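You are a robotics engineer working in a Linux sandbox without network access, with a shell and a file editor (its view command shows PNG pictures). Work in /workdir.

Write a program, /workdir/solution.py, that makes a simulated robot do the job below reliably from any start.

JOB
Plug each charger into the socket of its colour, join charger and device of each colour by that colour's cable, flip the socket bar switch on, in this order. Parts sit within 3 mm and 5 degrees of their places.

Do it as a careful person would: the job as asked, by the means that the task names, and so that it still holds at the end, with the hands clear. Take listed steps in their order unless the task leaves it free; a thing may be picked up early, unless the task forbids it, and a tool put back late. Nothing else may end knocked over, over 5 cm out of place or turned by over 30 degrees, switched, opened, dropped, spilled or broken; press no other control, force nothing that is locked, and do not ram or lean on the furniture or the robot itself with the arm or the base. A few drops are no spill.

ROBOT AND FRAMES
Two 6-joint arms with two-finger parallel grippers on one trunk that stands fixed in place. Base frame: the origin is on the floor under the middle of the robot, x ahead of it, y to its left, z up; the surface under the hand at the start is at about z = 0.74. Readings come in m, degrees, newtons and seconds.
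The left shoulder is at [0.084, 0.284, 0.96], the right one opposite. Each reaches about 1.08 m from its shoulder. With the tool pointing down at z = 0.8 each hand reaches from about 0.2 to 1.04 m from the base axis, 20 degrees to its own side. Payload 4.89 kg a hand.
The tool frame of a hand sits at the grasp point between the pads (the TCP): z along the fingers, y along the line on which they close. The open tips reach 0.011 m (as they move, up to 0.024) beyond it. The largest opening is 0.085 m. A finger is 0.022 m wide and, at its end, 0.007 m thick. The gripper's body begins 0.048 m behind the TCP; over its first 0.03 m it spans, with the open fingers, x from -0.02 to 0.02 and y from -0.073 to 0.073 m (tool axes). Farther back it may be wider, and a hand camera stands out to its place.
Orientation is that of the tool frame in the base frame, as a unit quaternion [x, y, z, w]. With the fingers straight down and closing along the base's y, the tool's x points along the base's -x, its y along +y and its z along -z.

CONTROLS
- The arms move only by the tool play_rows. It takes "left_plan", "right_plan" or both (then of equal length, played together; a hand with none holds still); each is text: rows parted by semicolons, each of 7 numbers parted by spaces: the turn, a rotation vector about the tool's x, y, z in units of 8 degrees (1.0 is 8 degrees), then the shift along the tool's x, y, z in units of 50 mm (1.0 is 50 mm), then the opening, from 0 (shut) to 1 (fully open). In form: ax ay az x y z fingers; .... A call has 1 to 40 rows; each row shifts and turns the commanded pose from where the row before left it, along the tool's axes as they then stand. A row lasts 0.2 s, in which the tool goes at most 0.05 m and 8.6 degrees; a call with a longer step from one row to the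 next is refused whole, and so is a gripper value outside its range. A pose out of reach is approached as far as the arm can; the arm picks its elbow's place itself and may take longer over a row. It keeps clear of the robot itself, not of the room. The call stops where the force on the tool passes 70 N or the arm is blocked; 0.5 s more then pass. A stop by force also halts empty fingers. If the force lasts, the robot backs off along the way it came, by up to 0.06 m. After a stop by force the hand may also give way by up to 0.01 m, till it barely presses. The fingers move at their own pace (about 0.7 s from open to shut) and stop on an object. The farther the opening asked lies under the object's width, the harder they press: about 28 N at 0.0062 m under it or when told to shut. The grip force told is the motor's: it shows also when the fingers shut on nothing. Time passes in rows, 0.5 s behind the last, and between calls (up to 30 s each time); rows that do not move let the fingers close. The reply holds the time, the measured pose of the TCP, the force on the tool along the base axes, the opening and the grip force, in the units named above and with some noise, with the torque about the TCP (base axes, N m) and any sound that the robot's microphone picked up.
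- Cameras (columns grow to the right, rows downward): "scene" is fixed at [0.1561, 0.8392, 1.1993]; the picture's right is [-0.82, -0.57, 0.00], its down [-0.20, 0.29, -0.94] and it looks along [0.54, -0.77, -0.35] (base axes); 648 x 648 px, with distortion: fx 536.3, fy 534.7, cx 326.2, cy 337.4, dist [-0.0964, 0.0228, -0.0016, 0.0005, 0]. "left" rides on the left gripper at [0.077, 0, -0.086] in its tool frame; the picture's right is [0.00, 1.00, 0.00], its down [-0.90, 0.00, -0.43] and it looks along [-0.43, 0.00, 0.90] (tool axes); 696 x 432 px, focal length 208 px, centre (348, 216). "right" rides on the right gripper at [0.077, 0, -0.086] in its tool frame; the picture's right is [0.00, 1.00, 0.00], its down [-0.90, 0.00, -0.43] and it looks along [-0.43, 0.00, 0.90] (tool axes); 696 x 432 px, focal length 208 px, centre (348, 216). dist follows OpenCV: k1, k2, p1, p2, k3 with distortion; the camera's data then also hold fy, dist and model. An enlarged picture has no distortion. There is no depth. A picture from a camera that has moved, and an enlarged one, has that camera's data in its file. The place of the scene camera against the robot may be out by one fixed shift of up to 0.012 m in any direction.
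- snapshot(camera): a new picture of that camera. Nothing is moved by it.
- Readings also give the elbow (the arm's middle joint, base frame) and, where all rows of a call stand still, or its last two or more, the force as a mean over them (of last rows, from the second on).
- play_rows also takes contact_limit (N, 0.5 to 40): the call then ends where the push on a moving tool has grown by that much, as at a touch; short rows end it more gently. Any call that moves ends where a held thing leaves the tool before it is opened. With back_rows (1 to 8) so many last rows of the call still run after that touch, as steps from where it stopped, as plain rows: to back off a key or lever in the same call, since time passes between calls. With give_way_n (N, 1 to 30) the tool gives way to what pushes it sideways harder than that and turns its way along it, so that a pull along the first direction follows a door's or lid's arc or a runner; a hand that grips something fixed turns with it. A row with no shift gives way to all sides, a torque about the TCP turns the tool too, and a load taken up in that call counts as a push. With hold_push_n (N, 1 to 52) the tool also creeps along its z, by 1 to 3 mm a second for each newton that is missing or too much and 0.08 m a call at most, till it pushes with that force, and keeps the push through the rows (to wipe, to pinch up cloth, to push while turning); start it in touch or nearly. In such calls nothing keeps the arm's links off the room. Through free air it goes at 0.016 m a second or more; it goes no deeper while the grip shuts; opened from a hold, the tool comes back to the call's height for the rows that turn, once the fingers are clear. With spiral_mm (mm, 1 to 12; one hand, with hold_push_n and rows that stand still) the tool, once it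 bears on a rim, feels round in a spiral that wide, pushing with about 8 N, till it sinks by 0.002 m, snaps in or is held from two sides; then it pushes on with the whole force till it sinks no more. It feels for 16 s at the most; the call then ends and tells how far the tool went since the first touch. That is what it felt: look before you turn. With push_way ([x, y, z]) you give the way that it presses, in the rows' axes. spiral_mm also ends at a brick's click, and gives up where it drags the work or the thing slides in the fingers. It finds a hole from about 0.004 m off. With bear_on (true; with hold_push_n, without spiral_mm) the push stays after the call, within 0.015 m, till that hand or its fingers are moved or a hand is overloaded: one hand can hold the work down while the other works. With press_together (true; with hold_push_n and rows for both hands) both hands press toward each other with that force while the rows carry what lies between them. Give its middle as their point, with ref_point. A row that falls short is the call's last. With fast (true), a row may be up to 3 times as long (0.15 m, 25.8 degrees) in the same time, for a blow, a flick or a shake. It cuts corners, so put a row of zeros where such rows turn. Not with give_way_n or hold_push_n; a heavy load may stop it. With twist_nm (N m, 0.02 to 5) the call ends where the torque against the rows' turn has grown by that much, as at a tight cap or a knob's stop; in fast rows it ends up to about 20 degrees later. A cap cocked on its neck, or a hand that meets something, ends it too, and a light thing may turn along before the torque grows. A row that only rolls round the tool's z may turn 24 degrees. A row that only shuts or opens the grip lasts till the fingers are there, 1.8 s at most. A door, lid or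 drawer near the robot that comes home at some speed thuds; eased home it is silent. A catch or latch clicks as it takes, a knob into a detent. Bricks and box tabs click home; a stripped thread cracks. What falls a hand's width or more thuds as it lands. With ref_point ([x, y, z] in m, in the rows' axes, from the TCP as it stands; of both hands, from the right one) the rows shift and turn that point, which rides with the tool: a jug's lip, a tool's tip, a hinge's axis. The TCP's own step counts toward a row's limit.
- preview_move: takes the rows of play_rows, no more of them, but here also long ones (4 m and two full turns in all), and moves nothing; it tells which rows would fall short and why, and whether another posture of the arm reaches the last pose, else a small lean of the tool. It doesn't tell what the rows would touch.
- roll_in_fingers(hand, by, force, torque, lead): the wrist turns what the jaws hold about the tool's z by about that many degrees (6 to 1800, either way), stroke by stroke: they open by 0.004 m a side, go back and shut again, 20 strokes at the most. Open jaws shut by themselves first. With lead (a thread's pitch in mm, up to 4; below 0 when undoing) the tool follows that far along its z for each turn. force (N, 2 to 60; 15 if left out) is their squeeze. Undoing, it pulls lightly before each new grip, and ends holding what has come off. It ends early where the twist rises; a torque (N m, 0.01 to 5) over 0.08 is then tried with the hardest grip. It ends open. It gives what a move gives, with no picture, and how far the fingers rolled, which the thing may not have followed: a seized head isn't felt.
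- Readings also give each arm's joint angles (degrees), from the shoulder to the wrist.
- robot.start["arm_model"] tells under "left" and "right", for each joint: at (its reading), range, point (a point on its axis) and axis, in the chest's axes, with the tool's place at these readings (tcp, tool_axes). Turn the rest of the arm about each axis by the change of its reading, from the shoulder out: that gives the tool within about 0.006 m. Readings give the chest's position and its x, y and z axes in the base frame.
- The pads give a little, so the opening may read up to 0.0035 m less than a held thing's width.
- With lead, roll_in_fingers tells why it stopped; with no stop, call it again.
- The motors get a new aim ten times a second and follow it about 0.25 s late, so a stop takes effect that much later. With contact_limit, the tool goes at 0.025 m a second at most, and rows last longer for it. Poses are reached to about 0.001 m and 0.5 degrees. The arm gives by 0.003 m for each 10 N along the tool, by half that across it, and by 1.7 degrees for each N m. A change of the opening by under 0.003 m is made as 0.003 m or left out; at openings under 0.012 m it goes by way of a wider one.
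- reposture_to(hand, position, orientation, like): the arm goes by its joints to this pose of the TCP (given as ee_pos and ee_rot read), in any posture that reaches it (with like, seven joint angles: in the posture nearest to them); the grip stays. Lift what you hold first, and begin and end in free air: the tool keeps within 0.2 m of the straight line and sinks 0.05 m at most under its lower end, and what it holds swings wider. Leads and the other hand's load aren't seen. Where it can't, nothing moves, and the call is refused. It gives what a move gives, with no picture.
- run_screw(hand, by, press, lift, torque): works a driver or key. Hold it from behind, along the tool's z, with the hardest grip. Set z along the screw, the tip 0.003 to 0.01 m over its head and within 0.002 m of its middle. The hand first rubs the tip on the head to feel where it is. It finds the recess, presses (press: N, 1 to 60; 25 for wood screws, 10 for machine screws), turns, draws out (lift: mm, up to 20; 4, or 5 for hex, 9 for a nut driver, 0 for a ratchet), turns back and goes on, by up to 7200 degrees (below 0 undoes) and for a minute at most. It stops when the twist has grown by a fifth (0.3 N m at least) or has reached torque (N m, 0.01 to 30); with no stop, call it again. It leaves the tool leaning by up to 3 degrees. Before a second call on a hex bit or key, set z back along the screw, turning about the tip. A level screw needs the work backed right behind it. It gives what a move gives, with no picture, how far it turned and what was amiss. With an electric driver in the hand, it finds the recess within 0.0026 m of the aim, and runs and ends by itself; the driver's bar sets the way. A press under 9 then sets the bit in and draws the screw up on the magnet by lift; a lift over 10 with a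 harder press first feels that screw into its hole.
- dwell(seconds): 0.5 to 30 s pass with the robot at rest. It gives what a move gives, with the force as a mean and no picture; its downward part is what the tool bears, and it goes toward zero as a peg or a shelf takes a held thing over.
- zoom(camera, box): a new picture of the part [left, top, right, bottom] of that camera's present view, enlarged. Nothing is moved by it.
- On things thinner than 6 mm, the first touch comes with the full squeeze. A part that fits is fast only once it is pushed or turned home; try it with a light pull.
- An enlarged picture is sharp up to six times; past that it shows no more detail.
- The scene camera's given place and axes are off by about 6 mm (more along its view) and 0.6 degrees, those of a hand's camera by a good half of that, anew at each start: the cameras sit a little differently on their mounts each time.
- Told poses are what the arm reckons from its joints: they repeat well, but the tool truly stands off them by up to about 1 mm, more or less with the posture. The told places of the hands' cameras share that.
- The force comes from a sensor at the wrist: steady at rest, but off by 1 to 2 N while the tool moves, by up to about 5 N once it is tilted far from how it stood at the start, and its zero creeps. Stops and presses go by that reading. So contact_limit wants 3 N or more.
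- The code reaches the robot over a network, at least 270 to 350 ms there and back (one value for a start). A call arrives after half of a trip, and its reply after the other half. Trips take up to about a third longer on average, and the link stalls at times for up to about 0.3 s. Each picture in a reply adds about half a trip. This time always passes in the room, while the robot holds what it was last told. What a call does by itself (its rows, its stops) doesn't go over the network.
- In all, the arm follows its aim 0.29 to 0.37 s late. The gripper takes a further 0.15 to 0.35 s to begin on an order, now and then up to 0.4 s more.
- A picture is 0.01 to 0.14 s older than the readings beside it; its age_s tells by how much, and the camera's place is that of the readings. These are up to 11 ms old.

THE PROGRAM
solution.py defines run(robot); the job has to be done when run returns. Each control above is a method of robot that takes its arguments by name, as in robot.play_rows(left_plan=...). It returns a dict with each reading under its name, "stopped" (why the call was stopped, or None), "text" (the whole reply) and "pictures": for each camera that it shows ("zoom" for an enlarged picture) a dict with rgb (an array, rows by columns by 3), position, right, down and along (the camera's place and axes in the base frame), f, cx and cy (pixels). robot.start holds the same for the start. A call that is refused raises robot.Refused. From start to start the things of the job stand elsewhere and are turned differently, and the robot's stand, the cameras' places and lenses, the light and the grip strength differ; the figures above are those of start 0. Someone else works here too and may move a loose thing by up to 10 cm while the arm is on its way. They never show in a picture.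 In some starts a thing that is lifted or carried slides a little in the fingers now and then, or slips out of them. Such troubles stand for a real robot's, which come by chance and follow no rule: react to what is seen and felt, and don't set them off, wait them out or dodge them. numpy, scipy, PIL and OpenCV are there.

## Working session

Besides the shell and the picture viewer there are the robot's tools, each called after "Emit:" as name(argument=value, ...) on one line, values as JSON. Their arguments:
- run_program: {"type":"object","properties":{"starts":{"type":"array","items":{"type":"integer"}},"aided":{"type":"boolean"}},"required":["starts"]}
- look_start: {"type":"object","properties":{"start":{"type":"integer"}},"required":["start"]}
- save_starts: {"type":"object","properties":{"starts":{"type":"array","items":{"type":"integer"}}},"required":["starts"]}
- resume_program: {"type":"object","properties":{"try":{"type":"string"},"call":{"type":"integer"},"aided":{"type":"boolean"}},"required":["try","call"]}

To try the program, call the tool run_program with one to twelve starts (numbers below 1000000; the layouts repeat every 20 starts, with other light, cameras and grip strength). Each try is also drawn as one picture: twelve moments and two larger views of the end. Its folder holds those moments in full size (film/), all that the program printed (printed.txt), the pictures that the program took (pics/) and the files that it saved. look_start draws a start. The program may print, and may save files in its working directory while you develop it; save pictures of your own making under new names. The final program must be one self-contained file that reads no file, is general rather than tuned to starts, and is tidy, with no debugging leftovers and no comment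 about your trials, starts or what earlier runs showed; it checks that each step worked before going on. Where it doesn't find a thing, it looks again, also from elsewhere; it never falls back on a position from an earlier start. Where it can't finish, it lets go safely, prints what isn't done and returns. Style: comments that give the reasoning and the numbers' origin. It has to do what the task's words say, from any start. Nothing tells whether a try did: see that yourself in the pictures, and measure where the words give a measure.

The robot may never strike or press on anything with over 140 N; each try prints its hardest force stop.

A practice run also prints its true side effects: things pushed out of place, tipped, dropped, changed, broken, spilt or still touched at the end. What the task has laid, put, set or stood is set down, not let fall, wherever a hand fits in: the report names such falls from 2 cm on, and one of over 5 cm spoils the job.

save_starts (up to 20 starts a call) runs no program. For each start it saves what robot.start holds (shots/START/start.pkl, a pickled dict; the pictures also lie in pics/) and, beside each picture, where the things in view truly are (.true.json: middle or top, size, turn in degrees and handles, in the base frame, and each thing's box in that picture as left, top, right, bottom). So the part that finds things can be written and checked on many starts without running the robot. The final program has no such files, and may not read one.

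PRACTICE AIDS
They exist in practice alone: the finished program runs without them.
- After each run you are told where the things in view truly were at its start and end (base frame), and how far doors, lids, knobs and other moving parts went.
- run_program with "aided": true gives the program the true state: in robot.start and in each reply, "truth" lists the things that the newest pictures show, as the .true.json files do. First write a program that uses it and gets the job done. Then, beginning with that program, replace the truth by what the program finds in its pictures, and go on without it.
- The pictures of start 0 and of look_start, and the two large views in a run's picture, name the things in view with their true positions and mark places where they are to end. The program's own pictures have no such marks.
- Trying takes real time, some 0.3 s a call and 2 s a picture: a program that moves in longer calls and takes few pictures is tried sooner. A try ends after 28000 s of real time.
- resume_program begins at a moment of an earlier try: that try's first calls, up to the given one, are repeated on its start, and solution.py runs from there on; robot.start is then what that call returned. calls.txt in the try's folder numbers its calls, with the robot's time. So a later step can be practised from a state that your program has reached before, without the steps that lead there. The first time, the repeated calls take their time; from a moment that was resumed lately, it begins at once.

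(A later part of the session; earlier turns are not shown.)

```bash
cd /workdir && sed -n 1,72p src/sol.py && sed -n 650,870p src/sol.py
```

```text
"""Plug in the chargers, cable each to the device of its colour, and switch the socket bar on.

Everything is found with the two hand cameras: first roughly by colour, then closely by fitting
a thing's outline to two pictures taken from either side of it. The left hand serves the socket
bar. The devices lie on a loose board, so one hand holds that down while the other pushes a plug in.

Units are mm, degrees and newtons, in the base frame. A pose is [x, y, z, yaw, pitch, roll]; a
plug points along its own x, and a port's x leads into it.
"""
import glob, pickle  #D
from collections import Counter, namedtuple
from contextlib import suppress
from functools import partial

import cv2
import numpy as np
from scipy import ndimage
from scipy.optimize import least_squares
from scipy.spatial.transform import Rotation

X, Y, Z = np.eye(3)
LOG = []  #D
RESUME, STOP_AFTER = None, 99  #D
np.set_printoptions(precision=1, suppress=True, linewidth=200)  #D

# The robot, from its data sheet and its arm model.
DOWN = np.diag([-1.0, 1.0, -1.0])         # tool axes with the fingers straight down
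CAMERA = np.array([77.0, 0.0, -86.0])     # a hand camera's place in the tool frame
CAMERA_AXES = np.array([[0, -0.9025, -0.4307], [1, 0, 0], [0, -0.4307, 0.9025]])
FOCAL, PICTURE = 208.0, np.array([696, 432])
FINGERTIP = 24.0                          # how far nearly shut fingers reach beyond the TCP
OPEN = 85.0
STIFFNESS = 4.3                           # N per mm that the arm gives to a level push

# Heights of the parts over the desk. They only start a search; each is measured before a touch.
DESK = 740.0
BOARD_TOP = DESK + 28
SOCKET_LEVEL = DESK + 39.5
TALLEST_DEVICE = DESK + 62
CARRY = DESK + 46                         # a carried thing's underside: over trays and cables,
                                          # yet a short drop should it slip
CLEAR = DESK + 120                        # a TCP this high takes the fingertips over everything
PARKED = np.array([330, 420, DESK + 270])     # where the left hand waits; the right one mirrors it
MAP_CORNER = np.array([250, -700])        # plans of the desk: one pixel a mm, from this corner
MAP_SIZE = (850, 1400)

# Ranges of hue, and least saturation, once the picture's colour cast is taken out.
HUES = {"red": (-18, 16, 0.30), "yellow": (39, 70, 0.35), "green": (100, 170, 0.18),
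        "purple": (252, 310, 0.20), "wood": (18, 39, 0.28)}
# Weights of R, G and B that set each colour off from grey.
TINTS = {"red": (1, -0.5, -0.5), "yellow": (0.6, 0.4, -1), "green": (-0.8, 1, -0.2),
         "purple": (0.2, -1, 0.8)}
COLOURS = tuple(TINTS)

# The parts' own sizes. body and nose (prongs or metal shell): length, width, height; level: the
# usual height of its middle where it lies; slot: the opening it goes into; push: a third more
# than it takes to snap it home.
Kind = namedtuple("Kind", "name body rounding nose level slot push")
CHARGER = Kind("charger", (56.5, 40.1, 27.1), 5.0, (15.8, 14.0, 6.3), DESK + 35, None, 28)
WIDE = Kind("wide plug", (23.5, 16.1, 9.0), 2.5, (10.0, 12.0, 4.6), DESK + 8, (12.35, 4.85), 28)
SMALL = Kind("small plug", (23.5, 12.6, 8.1), 2.5, (6.7, 7.5, 2.6), DESK + 8, (9.25, 3.42), 20)
ROCKER = Kind("rocker", (39.0, 21.0, 5.5), 0.8, None, DESK + 81, None, None)
PLUGS = WIDE, SMALL

# Ways to take a charger: by its ends or its sides, and how far ahead of its middle. Only the plain
# one serves for plugging it in; 16 mm off the middle, the whole pad still lies on its side.
Hold = namedtuple("Hold", "ends ahead")
PLAIN = Hold(False, 0)
HOLDS = PLAIN, Hold(True, 0), Hold(False, 16), Hold(False, -16)


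class Trouble(Exception):
# ---------------------------------------------------------------- a hand

class Hand:
    """One arm with its fingers and camera. Rows are steps, so it keeps the pose last aimed at."""

    def __init__(self, robot, side):
        self.robot, self.side, self.sign = robot, side, 1 if side == "left" else -1
        self.base = 1000 * (np.array(robot.start["chest position"])
                            + robot.start["arm_model"][side]["point"][0])
        self.read(robot.start)
        self.resync()
        self.asked = OPEN                 # the opening that the next rows ask for
        self.grip = None                  # a held thing's (axes, middle) in the tool frame
        self.width = 0.0                  # and the opening with which it was taken
        self.snapped = False              # whether it has been heard to snap home
        self.mount, self.offsets, self.cast = np.zeros(6), [], None
        self.parked, self.way_back = False, []

    def read(self, reply):
        self.reply = reply
        self.place = 1000 * np.array(reply[self.side + "_ee_pos"])
        self.axes = Rotation.from_quat(reply[self.side + "_ee_rot"]).as_matrix()
        self.opening = 1000 * reply[self.side + "_opening"]
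        self.force = np.array(reply[self.side + "_contact_force"])
        self.torque = np.array(reply[self.side + "_ft_torque"])

    def resync(self, lead=0.0):
        """Take the aim from the readings; under load it leads them by what the arm gives."""
        self.aim, self.samples = (self.place + lead, self.axes), 1

    # The arm's links, from its model: 425 and 392 mm, which span 795 mm with the elbow still well
    # bent; the wrist adds 100 mm, stands 133 mm to the side and lies 242 mm behind the TCP.

    def beyond_reach(self, place, axes=DOWN):
        wrist = place - 242 * axes[:, 2] - self.base
        return np.hypot(wrist[..., 0], wrist[..., 1]) - 100 - np.sqrt(795 ** 2 - wrist[..., 2] ** 2)

    def facing(self, place):
        """The yaw at which the last joint is in the middle of its 350 degrees."""
        x, y = place[:2] - self.base[:2]
        return np.degrees(np.arctan2(y, x) + self.sign * np.arcsin(133 / max(np.hypot(x, y), 200)))

    def can_turn(self, place, yaw):
        return abs(wrapped(yaw - self.facing(place))) < 165

    def can_take(self, pose):
        """Whether it gets at a thing, rolled as that lies, well clear of the parked other hand."""
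        axes = tool(pose[3], 0, np.clip(slant(pose)[1], -40, 40))
        return (self.beyond_reach(pose[:3] + 25 * Z, axes) < -5 and self.can_turn(pose, pose[3])
                and distance(pose, PARKED * [1, -self.sign, 1]) > 200)

    def rows(self, way, step):
        rows, (place, axes) = [], self.aim
        for goal, goal_axes in way:
            ends = []
            for p, a in ((place, axes), (goal, goal_axes)):
                yaw, pitch, roll = angles(a @ DOWN)
                ends.append(np.r_[p, self.facing(p) + wrapped(yaw - self.facing(p)), pitch, roll])
            change = ends[1] - ends[0]
            count = max(np.linalg.norm(change[:3]) / step, np.linalg.norm(change[3:]) / 7.5, 1)
            for pose in np.linspace(*ends, int(np.ceil(count)) + 1)[1:]:
                turn = Rotation.from_matrix(axes.T @ tool(*pose[3:])).as_rotvec(degrees=True)
                rows.append([*turn / 8, *axes.T @ (pose[:3] - place) / 50])
                place, axes = pose[:3], tool(*pose[3:])
        return rows

    def play(self, rows, **options):
        for first in range(0, len(rows), 40):
            plan = "; ".join(" ".join(f"{value:.5f}" for value in [*row, self.asked / OPEN])
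                             for row in rows[first:first + 40])
            try:
                self.read(self.robot.play_rows(**{self.side + "_plan": plan}, **options))
            except self.robot.Refused as refusal:
                self.resync()
                raise Trouble(f"the {self.side} arm refused a move ({refusal})") from refusal
            self.parked = False
            self.snapped |= "snap" in self.reply["text"]
            self.note(options)  #D
            if self.reply["stopped"]:
                break
        if self.grip and self.opening < self.width - 4:
            self.grip = None
            self.resync()
            raise Trouble("it slipped out of the fingers")

    def note(self, options):  #D
        extra = [l[:170] for l in self.reply["text"].split("\n") if not l.startswith(("left_", "right_", "chest", "t:", "left joints", "right joints", "stops so far"))]  #D
        o = "left" if self.side == "right" else "right"  #D
        if "hold_push_n" in options and abs(self.reply[o + "_contact_force"][2]) > 6: extra.append("holder %s %s" % (np.array(self.reply[o + "_contact_force"]), 1000 * np.array(self.reply[o + "_ee_pos"])))  #D
        if options or extra: print("  ", self.side[0], "t", self.reply["t"], self.place, angles(self.axes @ DOWN), "F", self.force, "o %.1f" % self.opening, {k: v for k, v in options.items() if k != "push_way"}, extra)  #D
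#D
    def go(self, *way, step=45, still=1, free=True):
        """Move through (place, axes) poses; free says that the hand is to end in free air."""
        self.play(self.rows(way, step) + [[0] * 6] * still)
        self.aim = way[-1]
        miss = self.place - self.aim[0]
        if self.reply["stopped"] or np.linalg.norm(miss) > 40:
            self.resync()
            raise Trouble(f"the {self.side} hand did not get where it was sent")
        if free and np.linalg.norm(miss) > 2:
            print("   missed", self.side, self.aim[0], miss)  #D
            self.resync()
        elif free:
            # Poses are reached to some 0.4 mm; the mean of the misses is the error of the aim kept.
            self.samples = min(self.samples + 1, 6)
            turn = Rotation.from_matrix(self.axes @ self.aim[1].T).as_rotvec() / self.samples
            self.aim = (self.aim[0] + miss / self.samples,
                        Rotation.from_rotvec(turn).as_matrix() @ self.aim[1])

    def travel(self, place, axes):
        """Take the empty hand over everything to a pose, or as near to it as the arm reaches."""
        outward = np.r_[place[:2] - self.base[:2], 0]
        place = place - max(self.beyond_reach(place, axes), 0) * outward / np.linalg.norm(outward)
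        way = [(place, axes)]
        if distance(place, self.aim[0]) > 70:
            if place[2] < CLEAR:
                way.insert(0, (np.r_[place[:2], CLEAR], axes))
            if self.aim[0][2] < CLEAR:
                way.insert(0, (np.r_[self.aim[0][:2], CLEAR], self.aim[1]))
        self.go(*way)

    def park(self):
        """Draw back and up on the arm's own side, out of the other's way."""
        if self.way_back:
            way, self.way_back = self.way_back, []
            self.go(*way)
        if not self.parked:
            self.travel(PARKED * [1, self.sign, 1], DOWN)
            self.parked = True

    def touch(self, near, beyond, axes, force=5):
        """Go briskly to near and slowly on toward beyond; says whether something was met."""
        brisk, self.aim = self.rows([(near, axes)], 5), (near, axes)
        self.play(brisk + self.rows([(beyond, axes)], 1.2), contact_limit=force)
        self.aim = beyond, axes
        if self.reply["stopped"]:
            self.resync()
        return bool(self.reply["stopped"])

    def press(self, way, force, seconds, **options):
        """Push along a way with a steady force, which builds up by some 25 N a second."""
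        self.play([[0] * 6] * round(seconds / 0.2), hold_push_n=force,
                  push_way=[float(value) for value in self.axes.T @ way], **options)
        self.resync(0.0 if self.reply["stopped"] else way * max(-self.force @ way, 0) / STIFFNESS)

    def bearing_side(self):
        """Which fingertip stands on something, by the torque of a press: +1 for the left one."""
        unloaded = self.torque
        self.press(-Z, 10, 1.0)
        print("   torque", 1000 * unloaded, 1000 * self.torque)  #D
        return np.sign(np.cross(Z, self.torque - unloaded) @ self.axes[:, 1])

    def fingers(self, opening):
        self.asked = opening
        self.play([[0] * 6])

    def regard_as_held(self, pose):
        self.grip = self.axes.T @ turned(*pose[3:]), self.axes.T @ (pose[:3] - self.place)

    def held_pose(self):
        return np.r_[self.place + self.axes @ self.grip[1], angles(self.axes @ self.grip[0])]

    def tipping(self):
        """The held thing's pitch in the fingers."""
        return angles(DOWN @ self.grip[0])[1]

    def bringing(self, pose):
        """The tool's (place, axes) that put the held thing at a pose."""
        axes = turned(*pose[3:]) @ self.grip[0].T
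        return pose[:3] - axes @ self.grip[1], axes

    def let_go(self):
        """Open by 4 mm a side, too little to meet a neighbour, and rise straight out."""
        self.grip = None
        self.fingers(min(self.opening + 8, OPEN))
        clear = np.r_[self.place[:2], max(self.place[2] + 30, CLEAR)]
        self.go((self.place + 30 * Z, self.axes), (clear, tool(angles(self.axes @ DOWN)[0])))

    def look(self, points=None, box=(0, 0, *PICTURE), tag=""):
        """A picture enlarged to take in these points, six times at most; else of a box."""
        if points is not None:
            seen = ((points - self.place - self.axes @ CAMERA) @ self.axes @ CAMERA_AXES
                    - self.mount[:3])
            pixels = FOCAL * seen[:, :2] / seen[:, 2:] + PICTURE / 2
            half = PICTURE / 2 * np.clip((np.ptp(pixels, axis=0) / PICTURE).max(), 1 / 6, 1)
            middle = np.clip((pixels.min(0) + pixels.max(0)) / 2, half, PICTURE - half)
            box = np.rint([*middle - half, *middle + half])
        picture = self.robot.zoom(camera=self.side, box=[int(v) for v in box])["pictures"]["zoom"]
        # The camera's told place has a small fixed offset from where the arm's readings put it.
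        self.offsets.append(1000 * np.array(picture["position"]) - self.place - self.axes @ CAMERA)
        if self.cast is None:
            self.cast = colour_cast(picture["rgb"])
        LOG.append(dict(side=self.side, p=self.place, R=self.axes, pic=picture, tag=tag, offset=self.offset(), mount=self.mount, cast=self.cast, t=self.reply["t"]))  #D
        return View(picture, self.offset(), self.mount, self.cast)

    def offset(self):
        return np.median(self.offsets[:9], 0)

    def overlook(self, x, y, up=340):
        """A picture of the desk around (x, y) from high up, cut off short of the fingers."""
        self.asked = OPEN
        self.travel(np.array([x - up / 4, y, DESK + up]), tool(0, 15))
        return self.look(box=(146, 0, 550, 251), tag="survey")

    def calibrate(self, target):
        """The camera sits some mm off its told place. Looks at one spot, turned about every axis,
        show by how much; one from farther away tells a turn on the mount from a shift."""
        self.asked, pictures = OPEN, []
        sight = np.array([-0.3, 0, 0.954])    # in the tool frame, clear of the fingers
        for shift, turn in (((0, 0, 0), (0, 0, 0)), ((0, 70, 0), (0, 0, 0)),
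                            ((0, 0, 0), (35, 0, 20)), ((-20, 0, 0), (0, 22, 0)),
                            ((0, 0, 0), (-35, 0, -20)), ((-50, -40, 0), (0, 0, 0)),
                            ((-45, 0, 140), (0, 0, 0))):
            axes = tool(*turn)
            self.travel(target + shift - axes @ (250 * sight + CAMERA), axes)
            pictures.append(self.look(target + corners([70, 130, 0]), tag="cal").picture)
        self.mount = solve_mount(pictures, self.offset(), target)


# ---------------------------------------------------------------- the job
```

```bash
cd /workdir && sed -n 870,1050p src/sol.py
```

```text
class Job:
    """What is known of the desk, and the steps of the work. A thing is a (colour, kind) pair."""

    def __init__(self, robot):
        self.left, self.right = Hand(robot, "left"), Hand(robot, "right")
        self.middles = {}                 # hand: the middle of its half of the things
        self.board = self.rests = self.bar = None
        self.ports = {}                   # thing: the opening that it goes into
        self.loose = {}                   # thing: where it was last seen lying
        self.seated = {}                  # thing: where it sits, plugged in
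        self.failures = Counter()         # thing: how many goes at it have failed
        self.missed = []                  # (where a thing lay, the hold that failed there)
        self.switched_on = False  #D

    def other(self, hand):
        return self.right if hand is self.left else self.left

    def plugger(self, thing):
        """The hand that plugs a thing in. For a device, the other has to get round to the board."""
        if thing[1] is SMALL and self.ports[thing][1] < self.board.pose[1] + self.board.half[1] / 2:
            return self.right
        return self.left

    # Finding things.

    def get_bearings(self):
        for hand in self.left, self.right:
            for x, y in (540, 250), (420, 150), (660, 350):
                hand.travel(np.array([x, hand.sign * y, DESK + 340]), tool(0, 10))
                self.middles[hand] = middle_of_things(hand.look(tag="wide"), hand.sign)
                if self.middles[hand] is not None:
                    break
            else:
                raise Trouble(f"nothing is to be seen on the {hand.side} of the desk")
        print("middles", *self.middles.values())  #D

        def survey(hand, half, turn):
            self.other(hand).park()
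            hand.calibrate(np.r_[self.middles[hand] - [40, hand.sign * 30 * turn], BOARD_TOP - 3])
            half(turn)

        self.retry(partial(survey, self.right, self.survey_board), 4)
        self.retry(partial(survey, self.left, self.survey_bar), 4)

    @staticmethod
    def retry(step, times=3):
        """Do a step until it works; it is told which turn this is, so as to vary its way."""
        for turn in range(times):
            try:
                return step(turn)
            except Trouble as trouble:
                print("   trouble:", trouble)  #D
                if turn == times - 1:
                    raise trouble
        return None

    def overlook(self, hand, turn):
        """A picture of a hand's half of the desk, from another place at each turn."""
        self.other(hand).park()
        ahead, outward = [(0, 0), (70, 110), (-130, -90), (-130, 170)][turn % 4]
        return hand.overlook(*self.middles[hand] + [ahead, hand.sign * outward])

    def survey_board(self, turn):
        view = self.overlook(self.right, turn)
        self.board = find_board(view) or self.board
        devices = {(colour, SMALL): find_device(view, self.board, colour)
                   for colour in COLOURS if self.board and (colour, SMALL) not in self.seated}
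        if not self.board or any(pose is None for pose in devices.values()):
            raise Trouble("the board with the devices is not to be seen")
        self.rests = find_rests(view, self.board)
        if not len(self.rests):
            raise Trouble("the board has no bare place to hold it by")
        self.ports.update(devices)
        print("board", self.board, *devices.values(), len(self.rests))  #D
        self.note_loose(view)

    def survey_bar(self, turn):
        view = self.overlook(self.left, turn)
        sockets = find_sockets(view)
        if not sockets:
            raise Trouble("the four sockets are not to be seen")
        self.ports.update({(colour, CHARGER): pose for colour, pose in sockets.items()})
        self.bar = np.mean(list(sockets.values()), 0)
        self.note_loose(view)
        # The close pictures give the bar's heading to a tenth of a degree.
        things = sorted(((colour, CHARGER) for colour in COLOURS), key=lambda t: self.ports[t][1])
        self.ports.update(in_a_row({thing: self.measure_port(self.left, thing)
                                    for thing in things}))
        self.bar = np.mean([self.ports[thing] for thing in things], 0)

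    def bar_area(self):
        """The bar, 400 mm long, and the desk behind it that it hides."""
        return Area(shifted(self.bar, 95), (100, 220))

    def lying(self, view, thing):
        """Like spot, less the devices, socket frames and rocker, which have the same colours."""
        fixtures = [Area(shifted(self.board.pose, 40), self.board.half + [30, -10])]
        if self.bar is not None:
            fixtures.append(self.bar_area())
        for glare in False, True:         # sunlit desk passes for glare, so that comes second
            found = [pose for pose in spot(view, *thing, glare)
                     if not any(within(area, pose) for area in fixtures)]
            if found:
                break
        return found

    def note_loose(self, view):
        for thing in THINGS:
            if thing not in self.seated and (found := self.lying(view, thing)):
                self.loose[thing] = found[0]
        print("loose", *[c[0] + k.name[0] + str(np.rint(p[:4]).astype(int)) for (c, k), p in self.loose.items()])  #D

    def seek(self, thing):
        """Look for a thing that is not where it was: round there first, then all over the desk."""
        last = self.loose.pop(thing, None)
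        hand = self.left if last is None or last[1] > -60 else self.right
        if last is not None:
            self.other(hand).park()
            self.note_loose(hand.overlook(last[0] - 30, last[1], up=270))
        for turn in range(8):
            if thing not in self.loose:
                self.note_loose(self.overlook((hand, self.other(hand))[turn % 2], turn // 2))
        if thing not in self.loose:
            raise Trouble(f"the {name(thing)} is not to be seen")

    def locate(self, hand, thing):
        """Measure a loose thing from both sides. Says False if it lies elsewhere than thought."""
        guess, kind = self.loose[thing], thing[1]

        def look_from(pose, side, spread):
            up = 92 if kind in PLUGS else 100     # it shows above the fingers, at 0.2 mm a pixel
            hand.travel(shifted(pose, 0, side, up)[:3], tool(guess[3]))
            return hand.look(pose[:3] + corners([spread, spread, 0]), tag="lying")

        first = look_from(guess, -30, kind.body[0] + 22)
        found = self.lying(first, thing) or self.lying(hand.look(tag="around"), thing)
        if not found:
            print("   not there", name(thing))  #D
            self.seek(thing)
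            return False
        pose = self.loose[thing] = min(found, key=lambda pose: distance(pose, guess))
        if not (first.shows(pose[:3] + corners([tip(kind), tip(kind), 0]))
                and abs(wrapped(pose[3] - guess[3])) < 25 and hand.can_take(pose)):
            print("   elsewhere", name(thing), pose)  #D
            return False
        views = [first, look_from(pose, 30, tip(kind) + 12)]
        pose, support = measure_lying(views, thing, pose)
        if support <= 0.5:
            return False
        # A charger's outline is the same upside down, but then its port would not take the plug.
        if kind is CHARGER and (self.failures[thing] or toppled(pose)):
            if toppled(pose):
                views = [look_from(pose, -110 * np.sin(np.radians(pose[5])), tip(kind))]
            if not any(lettered(view, thing[0], pose) for view in views):
                pose[5] = wrapped(pose[5] + 180)
        self.loose[thing] = pose
        return hand.can_take(pose)

    def measure_port(self, hand, thing):
        """Measure the opening that a thing goes into, from both sides and with empty fingers."""
        colour, kind = thing
        guess = self.ports[thing]
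        doubt = {CHARGER: (9, 8, 5), WIDE: (2, 3, 3), SMALL: (8, 12, 10)}[kind]
        parts, views, hand.asked = port_shape(colour, kind), [], OPEN
        for side in -30, 30:
            place = shifted(guess, -55, side, 60 if kind is CHARGER else 45)[:3]
            hand.travel(place, tool(guess[3]))
            views.append(hand.look(guess[:3] + corners(abs(parts[0].vertices).max(0) + doubt), tag="port"))
        pose = search(views, parts, [guess], grid(doubt, 1.0 if kind is CHARGER else 0.5))
        pose, support = fit(views, parts, pose, [3, 3, 3, 0, 0, 1], 1, tag="port")
        if support < 0.5:
            raise Trouble(f"the opening for the {name(thing)} is not to be seen")
        return level(pose, guess[3])

    # Handling.

    def pick(self, hand, thing, hold, turn, squarely):
        """Grip a thing. Unless it has to sit squarely, a plug may be caught by two opposite edges,
        and then seems up to 2.4 mm wider; wide and small plugs differ by 3.5 mm."""
        pose = np.r_[self.loose[thing][:4], slant(self.loose[thing])]
```

```bash
cd /workdir && sed -n 1130,1595p src/sol.py
```

```text
        rise = (hand.place - place) @ up + (0.3 if roll or over_floor() > 1.5 else 1.2)
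        hand.go((place + max(rise, -2 if roll else 0.5) * up, axes))
        return width

    @staticmethod
    def see_held(hand, thing, *also):
        """Measure how a thing sits in the fingers, where it may have slid. Returns the picture,
        which also shows the points given."""
        pose, kind = hand.held_pose(), thing[1]
        parts, play = shape(*thing, held=True), 0.6 * kind.body[2]
        frame = placed([*corners(np.divide(kind.body, 2) + [play, 0, 0]), (tip(kind) + 5) * X],
                       pose)
        view = hand.look(np.vstack([frame, frame - play * Z, *also]), tag="held")
        print("   believed", pose)  #D

        # One picture tells the height by the size alone: a charger's to a mm or two, a plug's
        # not at all. Short of a charger's plain slide, the grasp knows better.
        def best_fit(sinks, pitches):
            poses = [pose + [0, 0, -sink, 0, pitch, 0] for sink in sinks for pitch in pitches]
            slides = grid((play + 1, 0, 0), play / 16) @ turned(pose[3]).T
            return fit([view], parts, search([view], parts, poses, slides, band=6),
                       [3, 1, 3, 1, 4, 0] if kind is CHARGER else [3, 1, 0, 1, 1.5, 0], 2, tag="held")

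        found, support = best_fit([0], [0])
        if support < (0.72 if kind is CHARGER else 0.55):
            sinks, most = (np.linspace(0, 1.2 * play, 9), 45) if kind is CHARGER else ([0], 30)
            slid = best_fit(sinks, range(-most, most + 1, 5))
            found, support = slid if slid[1] > support + 0.1 else (found, support)
        if abs(found[2] - pose[2]) < 3:
            found[:3] += (found[:3] - view.eye) * (pose[2] - found[2]) / (found[2] - view.eye[2])
        print("   held", found - pose, "%.2f" % support)  #D
        if support > 0.5:
            hand.regard_as_held(found)
        # To make up for more than 18 degrees, the gripper would lean into the bar or the devices.
        if support <= 0.5 or abs(hand.tipping()) > 18:
            raise Trouble(f"the {name(thing)} does not sit in the fingers as it should")
        return view

    def tall_things(self, but):
        chargers = [pose for thing, pose in {**self.loose, **self.seated}.items()
                    if thing[1] is CHARGER and thing != but]
        return [self.board, *(Area(pose, np.divide(CHARGER.body[:2], 2)) for pose in chargers)]

    def carry(self, hand, thing, goal, spare=0):
        """Bring the held thing over a goal: low and round the tall things, else over them."""
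        start, kind = hand.held_pose(), thing[1]
        (x0, y0), (x1, y1), back = start[:2], goal[:2], min(start[0], goal[0]) - 80
        for bends in [], [(x0, y1)], [(x1, y0)], [(back, y0), (back, y1)]:
            path, underside = np.array([(x0, y0), *bends, (x1, y1)]), CARRY
            passed = np.linspace(path[:-1], path[1:], 60).reshape(-1, 2)
            if not any(within(area, passed, tip(kind) + 2).any()
                       for area in self.tall_things(thing)):
                break
        else:
            path, underside = path[[0, -1]], TALLEST_DEVICE + 8
        height = max(underside + spare + kind.body[2] / 2, start[2])
        print("   carry", path.ravel(), height)  #D
        way = [np.r_[x0, y0, height, start[3:5], 0],
               *(level([*bend, height], goal[3]) for bend in path[1:]),
               np.r_[x1, y1, height, goal[3:]]]
        hand.go(*map(hand.bringing, way), step=24)

    def lay_down(self, hand, thing, goal, doubt=0):
        """Set the held thing down at a goal, feeling for the surface, and let go. doubt is how
        much lower than thought it may hang."""
        self.carry(hand, thing, goal, doubt)
        place, axes = hand.bringing(goal)
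        hand.touch(place + (4 + doubt) * Z, place - 25 * Z, axes)
        self.loose[thing] = hand.held_pose()
        hand.let_go()

    def turn_up(self, hand, thing, goal):
        """Lay a toppled charger down rolled by 75 degrees: it settles on the next face, some 3 mm
        lower, while the hand, which leans by 55 degrees then, still clears the desk."""
        lay = self.loose[thing]
        hand.regard_as_held(np.r_[hand.held_pose()[:5], 0])
        side = np.sign(wrapped(angles(hand.axes @ DOWN)[0] - lay[3]))
        # Heading away from the shoulder, it has the hand lean across the arm, which costs no reach.
        # Taken from the wrong side, it is only laid that way, to be rolled the next time.
        goal = np.r_[goal[:3], hand.facing(goal), 0, -75 * side * (side * lay[5] > 0)]
        self.lay_down(hand, thing, goal, doubt=10)
        self.loose[thing][5] = 0

    def clear_place(self, hand, thing):
        """The nearest place with room for a thing and fingers that its plugger reaches as well."""
        taker, pose, port = self.plugger(thing), self.loose[thing], self.ports[thing]
        view = hand.overlook(pose[0] - 60, pose[1] + 60 * taker.sign)
        places = find_clearings(view, tip(thing[1]) + 6)
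        places = np.c_[places, np.full(len(places), thing[1].level)]
        good = np.maximum(*(one.beyond_reach(places + 25 * Z) for one in (hand, taker))) < -45
        leans = self.is_toppled(thing)    # a leaning hand needs more room, also from the trunk
        good &= np.hypot(*places.T[:2]) > 480 * leans
        for area in *self.tall_things(thing), self.bar_area():
            good &= ~within(area, places, 110 if leans else 70)
        if not good.any():
            raise Trouble(f"there is no room to put the {name(thing)} down and take it anew")
        place = places[good][np.linalg.norm(places[good] - pose[:3], axis=1).argmin()]
        # It is laid heading for its port, so that a cable trails behind it.
        return level(place, np.degrees(np.arctan2(port[1] - place[1], port[0] - place[0])))

    def is_toppled(self, thing):
        return thing[1] is CHARGER and toppled(self.loose[thing])

    def best_hold(self, thing):
        """The hold with most room: 22 mm for each finger, and from the tall bar 13 mm more for
        their links. The tray is only felt, so what has failed at this place comes last."""
        pose = self.loose[thing]

        def drawbacks(hold):
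            fingers = placed(grid((14, breadth(pose, hold) / 2 + 22, 0), 2.0),
                             level(shifted(pose, hold.ahead), pose[3] + 90 * hold.ends))
            crowded = sum((within(area, fingers) for area in self.tall_things(thing)),
                          within(self.bar_area(), fingers, 13))
            failed = sum(hold == tried and distance(pose, at) < 10 for at, tried in self.missed)
            # Rolled by over 25 degrees with it, the gripper's side would come down to the tray.
            too_low = not hold.ends and abs(askew(pose[5])) > 25
            return too_low, failed, crowded.mean(), toppled(pose) and not hold.ends

        return min(HOLDS, key=drawbacks) if thing[1] is CHARGER else PLAIN

    def awkward(self, thing):
        return self.is_toppled(thing) or self.best_hold(thing) != PLAIN

    def fetch(self, thing, turn):
        """Get a thing into the hand that plugs it in. One that this hand can't take as it needs
        to is first moved to a clear place."""
        plugger = self.plugger(thing)
        for _ in range(7):
            if thing not in self.loose or not (plugger.can_take(self.loose[thing])
                                               or self.other(plugger).can_take(self.loose[thing])):
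                self.seek(thing)
            hand = plugger if plugger.can_take(self.loose[thing]) else self.other(plugger)
            if not hand.can_take(self.loose[thing]):
                raise Trouble(f"the {name(thing)} lies out of reach")
            self.other(hand).park()
            direct = hand is plugger and not self.awkward(thing)
            goal = None if direct else self.clear_place(hand, thing)
            hand.asked = thing[1].body[1] + 22
            if not self.locate(hand, thing) or (direct and self.awkward(thing)):
                continue
            hold = self.best_hold(thing)
            print("   hold", hold, direct, self.loose[thing])  #D
            try:
                self.pick(hand, thing, hold, turn, direct)
            except Trouble:
                self.missed.append((self.loose[thing], hold))
                raise
            if direct:
                return
            if self.is_toppled(thing) and hold.ends:
                self.turn_up(hand, thing, goal)
            else:                         # on its side, a charger hangs 6.5 mm lower
                self.lay_down(hand, thing, goal, doubt=6.5 * self.is_toppled(thing))
        raise Trouble(f"the {name(thing)} could not be made out")

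    def hold_board(self, hand, port):
        """Bear down on bare wood behind the devices: loose, the board slides at a third of the
        push that a plug needs, and held far to one side, it turns. The hand leans in from its own
        side to leave the other room, and leans more where that takes it nearer to the port."""
        wanted, options = shifted(port, 148, hand.sign * 45), []
        for yaw, lean in (108, 38), (119, 48):
            axes = tool(self.board.pose[3] + hand.sign * yaw, -lean)
            places = (np.c_[self.rests, np.full(len(self.rests), BOARD_TOP)]
                      - axes @ [-11, 0, FINGERTIP])
            costs = (np.linalg.norm(self.rests - wanted[:2], axis=1) + 1.5 * lean
                     + 10 * np.maximum(hand.beyond_reach(places, axes) + 5, 0))
            options.append((costs.min(), places[costs.argmin()], axes))
        _, place, axes = min(options, key=lambda option: option[0])
        print("   rest", place)  #D
        aside = np.array([min(place[0] - 40, 820), hand.sign * 290, DESK + 210])
        way = [(aside, tool(hand.sign * 60)), (place + [0, hand.sign * 50, 90], axes),
               (place + 14 * Z, axes)]
        hand.asked, hand.way_back = 0, way[::-1]
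        hand.go(*way)
        # A touch may end a few mm early; on the flattest device it would end some 14 mm up.
        if not hand.touch(place + 5 * Z, place - 7 * Z, axes) or hand.place[2] > place[2] + 9:
            raise Trouble("the fingers did not come to rest on the board")
        # The jolt of a snap adds some 25 N, which has to stay under the 70 N that stop the arms.
        hand.press(-Z, 34, 2.2, bear_on=True)
        if hand.force[2] < 20:
            raise Trouble("the fingers do not bear on the board")

    def take_aim(self, hand, thing):
        """See the held thing and its opening in one picture, which cancels the camera's errors.

        Returns the line of sight, along which one picture tells least."""
        port, opening = self.ports[thing], port_shape(*thing)
        if thing[1] is CHARGER:           # it hides most of its socket
            view = self.see_held(hand, thing)
        else:
            # Picking up a plug beside the board may have pushed that away by a finger's thickness.
            away = 5 * (thing[1] is SMALL)
            view = self.see_held(hand, thing,
                                 placed(opening[0].vertices + (4 + 2 * away) * X, port))
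            port = search([view], opening, [shifted(port, away)], grid((3 + away, 3, 0), 0.4))
            port, support = fit([view], opening, port, [2, 2, 0, 0, 0, 0], 0.8, tag="slot")
            if support < 0.4:
                raise Trouble(f"the opening for the {name(thing)} is not where it was")
            self.ports[thing] = port
        return placed(tip(thing[1]) * X, hand.held_pose()) - view.eye

    def insert(self, hand, thing):
        """Push the held thing home. Where it stands on the face instead, that tells how far along
        the line of sight it really is, and the next go is aimed the better for it."""
        kind, stood = thing[1], None
        way, home = turned(self.ports[thing][3])[:, 0], kind.nose[0]

        def before(gap):
            return hand.bringing(shifted(self.ports[thing], -tip(kind) - gap))

        def nose(place, axes):
            in_tool = hand.grip[1] + tip(kind) * hand.grip[0] @ X
            return place + axes @ in_tool - self.ports[thing][:3]

        def depth():
            return nose(hand.place, hand.axes) @ way

        def tell(what):  #D
            print("   tip", what, nose(hand.place, hand.axes), "%.0f" % (hand.force @ -way), hand.snapped, hand.held_pose()[3:])  #D
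#D
        def aside(line=thing):
            off = nose(hand.place, hand.axes) + self.ports[thing][:3] - self.ports[line][:3]
            return off - (off @ way) * way

        def entered():
            return depth() > max(met + 0.8, home / 5)

        for turn in range(6):
            # A stop by force ends the other hand's press, too.
            bearing = hand.reply[self.other(hand).side + "_contact_force"][2]
            if kind is SMALL and stood and bearing < 15:
                raise Trouble("the other hand no longer bears on the board")
            sight = self.take_aim(hand, thing)
            if stood and nose(*stood) @ way < 5:
                print("   face at %.1f" % (nose(*stood) @ way))  #D
                pose = hand.held_pose()
                pose[:3] -= max(nose(*stood) @ way, -5) * sight / (sight @ way)
                hand.regard_as_held(pose)
            hand.go(before(2.5), step=5)
            hand.snapped = False
            hand.touch(before(2.5)[0], *before(-6), 4)
            if kind is CHARGER:           # pushed after a slide, it would lever itself out
                self.see_held(hand, thing)
            met = depth()
            tell("t")  #D
            # Standing 3 mm short, or farther aside than is felt round, it has slid in the fingers.
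            if met > -3 and np.linalg.norm(aside()) < 5:
                hand.press(way, 9, 1.0)
                tell("l")  #D
                # Feeling round drags what a plug goes into, so there it waits for the second go.
                if not entered() and (turn > 0 or kind is CHARGER):
                    hand.press(way, 9, 0.4, spiral_mm=2 if turn < 3 else 4)
                    tell("s")  #D
                # A device gives a mm or two in its bay, so there only the full push tells.
                if entered() or kind is SMALL:
                    hand.press(way, kind.push, 2.2)
                    tell("p")  #D
                # Deeper than home with no snap, it is sliding in the fingers or shoving the board.
                if (entered() and depth() < (home - 1 if hand.snapped else home + 2.5)
                        and not hand.reply["stopped"]):
                    hand.press(way, 1.3 * kind.push, 1.6)
                    tell("p")  #D
            stood = hand.place, hand.axes
            if hand.snapped:
                # A plug may have dragged its device aside, or its charger may hang aslant on its
                # prongs. What is over a mm off the device's or the socket's line is taken back.
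                off = aside((thing[0], CHARGER) if kind is WIDE else thing) * (kind in PLUGS)
                back = off * (1 - 1 / max(np.linalg.norm(off), 1))
                print("   straighten", kind.name, aside(), off, back, hand.force)  #D
                if kind is WIDE and back.any():   # the push, kept on, lays it flat against the bar
                    hand.go((hand.aim[0] - back, stood[1]), step=2, free=False)
                hand.go((stood[0] - back, stood[1]), step=3, free=False)
                print("   straightened", aside((thing[0], CHARGER) if kind is WIDE else thing), hand.force)  #D
                return
            hand.go(stood, (hand.place - way * (max(depth(), 0) + 3), hand.axes), before(9), step=5)
        raise Trouble(f"the {name(thing)} does not go in")

    def plug_in(self, thing):
        (colour, kind), turn = thing, self.failures[thing]
        hand, holder = self.plugger(thing), self.other(self.plugger(thing))
        print("=====", name(thing), turn, hand.side, "t", max(hand.reply["t"], holder.reply["t"]))  #D
        if kind is SMALL and turn > 0:    # the board may have moved; if it's hidden, the port tells
            with suppress(Trouble):
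                self.retry(self.survey_board, 2)
        holder.park()
        if kind in PLUGS:
            self.ports[thing] = self.measure_port(hand, thing)
        self.fetch(thing, turn)
        # It comes in straight from far enough to clear the neighbours in their sockets.
        port = self.ports[thing]
        self.carry(hand, thing, shifted(port, -tip(kind) - (65 if kind is CHARGER else 35)))
        self.see_held(hand, thing)
        higher = hand.held_pose()[2] - port[2]
        above, axes = hand.bringing(shifted(port, -tip(kind) - 20, 0, higher))
        low = hand.bringing(shifted(port, -tip(kind) - 20, 0, 2))[0]
        hand.go((above, axes), step=12)
        if kind is CHARGER and hand.touch(low, low, axes, 8):
            raise Trouble(f"something lies in front of the {colour} socket")
        hand.go((low, axes), hand.bringing(shifted(port, -tip(kind) - 9)), step=12)
        if kind is SMALL:
            self.hold_board(holder, port)
        self.insert(hand, thing)
        self.seated[thing] = hand.held_pose()
        del self.loose[thing]
        if kind is CHARGER:
            self.ports[colour, WIDE] = shifted(self.ports[thing], -CHARGER.body[0])
        hand.let_go()
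        holder.park()

    def put_back(self, hand, thing):
        """A charger goes back where it lay. A plug goes back only a little, clear of the other
        plugs: pushed far, its cable loops and rolls it over."""
        goal, kind, held = self.loose.pop(thing), thing[1], hand.held_pose()
        if kind in PLUGS:
            goals = [shifted(held, -50, side, kind.level - held[2]) for side in (0, 45, -45)]
            goal = max(goals, key=lambda goal: min([45, *(distance(goal, other)
                                                          for other in self.loose.values())]))
        # Leaning by over 30 degrees to level it, the hand would bring its camera down on others.
        pitch = hand.tipping() - np.clip(hand.tipping(), -30, 30)
        self.lay_down(hand, thing, np.r_[goal[:4], pitch, 0], doubt=kind.body[2])

    def recover(self, thing):
        """After a failed go: leave the board, put back what is still held, lift the hands clear."""
        for hand in sorted((self.left, self.right), key=lambda hand: not hand.way_back):
            with suppress(Trouble):
                if hand.way_back:
                    hand.park()
                elif hand.grip:
                    self.put_back(hand, thing)
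            with suppress(Trouble):
                if hand.grip or hand.place[2] < CLEAR - 30:
                    hand.let_go()

    def next_thing(self):
        """Chargers first, the nearest to the bar leading. Then the plugs, sparing at first those
        whose cable would come to lie over another cable's plug, and a cable's small end before its
        wide. What has failed twice waits for the others, which may be in its way."""
        def rank(thing):
            (colour, kind), pose = thing, self.loose.get(thing, np.zeros(2))
            if kind is CHARGER:
                return 0, self.failures[thing] // 2, -pose[0]
            if thing not in self.ports:
                return (2,)
            lane = Area(shifted(self.ports[thing], -100), (100, 60))
            covers = any(within(lane, lying)
                         for other, lying in self.loose.items() if other[0] != colour)
            return (1, self.failures[thing] // 2, covers,
                    kind is WIDE and (colour, SMALL) not in self.seated, kind is WIDE,
                    distance(pose, self.ports[thing]))

        return min((thing for thing in THINGS if thing not in self.seated), key=rank)

    def inspect(self):
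        """See from above that each part is still in its place; those that are not are done anew."""
        for hand, kinds in (self.right, [SMALL]), (self.left, [CHARGER, WIDE]):
            self.other(hand).park()
            things = [thing for thing in self.seated if thing[1] in kinds]
            x, y = np.mean([self.seated[thing][:2] for thing in things], 0)
            view = hand.overlook(x - 40, y, up=240)
            for colour, kind in things:
                # Its top is looked for up to 9 mm off, as the board creeps a little with each push.
                top = grid((0.35 * kind.body[0], 0.3 * kind.body[1], 0), 1.5) + kind.body[2] / 2 * Z
                places = placed(top, self.seated[colour, kind]) + grid((9, 9, 0), 1.5)[:, None]
                shown = view.sample(view.mask(colour, glare=True), view.pixel(places)).mean(1).max()
                print("   inspect", colour, kind.name, "%.2f" % shown)  #D
                if shown < 0.6:
                    print(f"The {colour} {kind.name} is no longer in its place.")
                    del self.seated[colour, kind]
                    self.failures[colour, kind] += 1

    def see_rocker(self, guess):
        views, hand = [], self.left
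        hand.asked = OPEN
        for side in -30, 30:
            hand.travel(shifted(guess, -20, side, 62)[:3], tool(guess[3], 10))
            views.append(hand.look(guess[:3] + corners([42, 35, 0]), tag="rocker"))
        found = spot(views[0], "red", ROCKER) or spot(views[0], "red", ROCKER, glare=True)
        if not found:
            raise Trouble("the switch is not to be seen")
        pose, parts = level(found[0], guess[3]), shape("red", ROCKER)
        sight = (pose[:3] - views[0].eye) / (views[0].eye[2] - pose[2])
        pose = search(views, parts, [pose + [0, 0, 0, 0, pitch, 0] for pitch in (-6, 0, 6)],
                      (grid([8], 0.5) * sight + grid((3, 0, 0), 0.5)[:, None]).reshape(-1, 3))
        pose, support = fit(views, parts, pose, [3, 3, 3, 2, 8, 0], 1.5, tag="rocker")
        if support < 0.5:
            raise Trouble("the switch could not be made out")
        return pose

    def switch_on(self, turn):
        """The rocker sits on top of the bar's middle. Its far end is marked ON, and stands
        6 degrees up while it is off."""
        hand = self.left
        self.right.park()
        rocker = self.see_rocker(np.r_[shifted(self.bar, 24 + 10 * (turn % 2))[:2], ROCKER.level,
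                                       self.bar[3:]])
        if rocker[4] > -2:
            # Leaning forward, the fingers reach farther and press with their near edge alone.
            axes = tool(rocker[3], 20)
            place = placed([13, 0, ROCKER.body[2] / 2], rocker) - axes @ [11, 0, FINGERTIP]
            hand.asked = 0
            hand.go((place + 25 * Z, axes), still=3)
            hand.touch(place + 4 * Z, place - 12 * Z, axes, 10 + 6 * turn)
            hand.go((place + 30 * Z, axes))
            rocker = self.see_rocker(level(rocker, rocker[3]))
        if rocker[4] > -2:
            raise Trouble("the switch did not go over")
        self.switched_on = True  #D

    def dump(self):  #D
        t = max(self.left.reply["t"], self.right.reply["t"])  #D
        k = lambda d: {(c, kind.name): v for (c, kind), v in d.items()}  #D
        hands = [dict(mount=h.mount, offsets=h.offsets, cast=h.cast, parked=h.parked, asked=h.asked) for h in (self.left, self.right)]  #D
        pickle.dump(dict(hands=hands, middles=[self.middles[h] for h in (self.left, self.right)], board=tuple(self.board), rests=self.rests, bar=self.bar, ports=k(self.ports), loose=k(self.loose), seated=k(self.seated)), open("state_%.1f.pkl" % t, "wb"))  #D
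#D
    def load(self, path):  #D
        d = pickle.load(open(path, "rb"))  #D
        kinds = {k.name: k for k in (CHARGER, WIDE, SMALL)}  #D
        k = lambda d: {(c, kinds[n]): v for (c, n), v in d.items()}  #D
        for h, v, m in zip((self.left, self.right), d["hands"], d["middles"]): h.__dict__.update(v); self.middles[h] = m  #D
        self.board, self.rests, self.bar, self.ports, self.loose, self.seated = Area(*d["board"]), d["rests"], d["bar"], k(d["ports"]), k(d["loose"]), k(d["seated"])  #D
        self.failures.update([(c, CHARGER) for c in COLOURS])  #D
#D
    def work(self):
        t = self.left.reply["t"]  #D
        if t > 0: self.load(RESUME or sorted(glob.glob("/workdir/runs/*/state_%.1f.pkl" % t))[-1]); self.get_bearings = lambda: None  #D
        self.get_bearings()
        while len(self.seated) < len(THINGS):
            self.dump()  #D
            if len(self.seated) >= STOP_AFTER: return  #D
            if self.next_thing()[1] is CHARGER:   # it or its neighbours may have been moved
                self.note_loose(self.overlook(self.left, 0))
            thing = self.next_thing()
            try:
                self.plug_in(thing)
            except Trouble as trouble:
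                print(f"A go at the {name(thing)} failed: {trouble}.")
                self.recover(thing)
                self.failures[thing] += 1
                if self.failures[thing] >= 7:
                    raise
            if len(self.seated) == len(THINGS):
                self.inspect()
        self.dump()  #D
        self.retry(self.switch_on)


THINGS = [(colour, kind) for kind in (CHARGER, WIDE, SMALL) for colour in COLOURS]


def name(thing):
    return f"{thing[0]} {thing[1].name}"


def run(robot):
    job = Job(robot)
    try:
        job.work()
    except (Trouble, robot.Refused) as trouble:
        undone = [name(thing) for thing in THINGS if thing not in job.seated]
        print(f"Stopped: {trouble}. Not done: {', '.join(undone + ['switch'])}.")
    finally:  #D
        pickle.dump(LOG, open("log.pkl", "wb"))  #D
    for hand in job.left, job.right:
        with suppress(Trouble):
            hand.park()
    print("END", job.switched_on, len(job.seated), max(job.left.reply["t"], job.right.reply["t"]), dict((name(k), v) for k, v in job.failures.items()), "\n" + "." * 2330)  #D
```

```bash
cd /workdir && diff src/final_050.py src/final_056.py; cat runs/056_start8007/printed.txt; echo; cat runs/056_start8011/printed.txt; ls runs/056_start8007; cat tmp/harness.py
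```

```text
1300,1301c1300,1302
<         def aside():
<             return nose(hand.place, hand.axes) - depth() * way
---
>         def aside(line=thing):
>             off = nose(hand.place, hand.axes) + self.ports[thing][:3] - self.ports[line][:3]
>             return off - (off @ way) * way
1337,1339c1338,1344
<                 # What a plug has dragged off the line by more than a mm is taken back.
<                 dragged = aside() * (1 - 1 / max(np.linalg.norm(aside()), 1)) * (kind in PLUGS)
<                 hand.go((hand.place - dragged, hand.axes), step=3, free=False)
---
>                 # A plug may have dragged its device aside, or its charger may hang aslant on its
>                 # prongs. What is over a mm off the device's or the socket's line is taken back.
>                 off = aside((thing[0], CHARGER) if kind is WIDE else thing) * (kind in PLUGS)
>                 back = off * (1 - 1 / max(np.linalg.norm(off), 1))
>                 if kind is WIDE and back.any():   # the push, kept on, lays it flat against the bar
>                     hand.go((hand.aim[0] - back, stood[1]), step=2, free=False)
>                 hand.go((stood[0] - back, stood[1]), step=3, free=False)
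A go at the red wide plug failed: the opening for the red wide plug is not where it was.
A go at the red wide plug failed: the opening for the red wide plug is not to be seen.
A go at the red wide plug failed: the opening for the red wide plug is not to be seen.
A go at the red wide plug failed: the opening for the red wide plug is not to be seen.
A go at the red wide plug failed: the opening for the red wide plug is not to be seen.
A go at the red wide plug failed: the opening for the red wide plug is not to be seen.
A go at the red wide plug failed: the opening for the red wide plug is not to be seen.
Stopped: the opening for the red wide plug is not to be seen. Not done: red wide plug, switch.

A go at the red wide plug failed: the opening for the red wide plug is not where it was.
A go at the red wide plug failed: the opening for the red wide plug is not to be seen.
A go at the red wide plug failed: the opening for the red wide plug is not to be seen.
A go at the red wide plug failed: the opening for the red wide plug is not to be seen.
A go at the red wide plug failed: the opening for the red wide plug is not to be seen.
A go at the red wide plug failed: the opening for the red wide plug is not to be seen.
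A go at the red wide plug failed: the opening for the red wide plug is not to be seen.
Stopped: the opening for the red wide plug is not to be seen. Not done: red wide plug, switch.
calls.txt
film
film.png
pics
printed.txt
solution.py
import sys
s=open('/workdir/solution.py').read()
s=s[:s.index('def run(robot):')]+'''
def run(robot):
    import json
    job = Job(robot); L = job.left
    def load(f):
        j = json.load(open(f)); j["rgb"] = cv2.imread(f[:-5] + ".png")[..., ::-1].copy(); return j
    P = [load(f) for f in sorted(glob.glob("/workdir/runs/%s/pics/*_zoom.json"))[:26]]
    L.cast = colour_cast(P[0]["rgb"]); job.right.cast = colour_cast(P[1]["rgb"])
    for _ in range(3): L.look()
    off = L.offset()
    target = np.array(P[10]["position"]) * 1000 + DOWN @ (250 * np.array([-0.3, 0, 0.954]))
    L.mount = solve_mount(P[10:17], off, target)
    V = lambda p: View(p, off, L.mount, L.cast)
    job.board = find_board(View(P[9], off * 0, np.zeros(6), job.right.cast))
    job.middles = {L: np.array([680., 200]), job.right: np.array([660., -130])}
    socks = {}
    for k, c in enumerate(["yellow", "green", "purple", "red"]):
        a, b = P[18 + 2 * k], P[19 + 2 * k]
        g = level((np.array(a["position"]) + b["position"]) * 500 + [132, 0, -146]); views = [V(a), V(b)]; parts = port_shape(c, CHARGER)
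        socks[c, CHARGER] = fit(views, parts, search(views, parts, [g], grid((9, 8, 5), 1.0)), [3, 3, 3, 0, 0, 1], 1)[0]
    job.ports.update(in_a_row(socks)); job.bar = np.mean(list(job.ports.values()), 0)
    for (c, k), p in list(job.ports.items()):
        job.seated[c, k] = shifted(p, -28.25); job.ports[c, WIDE] = shifted(p, -56.5)
    thing = ("%s", WIDE)
    job.loose[thing] = np.array(%s)
    def charger():
        g = job.seated[thing[0], CHARGER]; views = []
        L.asked = OPEN
        for side in -60, 60:
            L.travel(shifted(g, -10, side, 85)[:3], tool(g[3])); views.append(L.look(g[:3] + corners([60, 40, 15])))
        pose, sup = fit(views, shape(thing[0], CHARGER), g, [3, 3, 3, 5, 8, 5], 3)
        print("CHARGER", pose - g, sup, [(t["name"], t.get("centre"), t.get("tilt"), t.get("foot_top_z")) for t in robot.snapshot(camera="left").get("truth", []) if thing[0] in t["name"]])
    job.right.park(); charger()
    job.plug_in(thing)
    print("PORTOFF", (job.ports[thing] - shifted(job.ports[thing[0], CHARGER], -56.5))[:3])
    charger()
''' % tuple(sys.argv[1:4])
open('/workdir/solution.py','w').write(s); compile(s,'x','exec')
```

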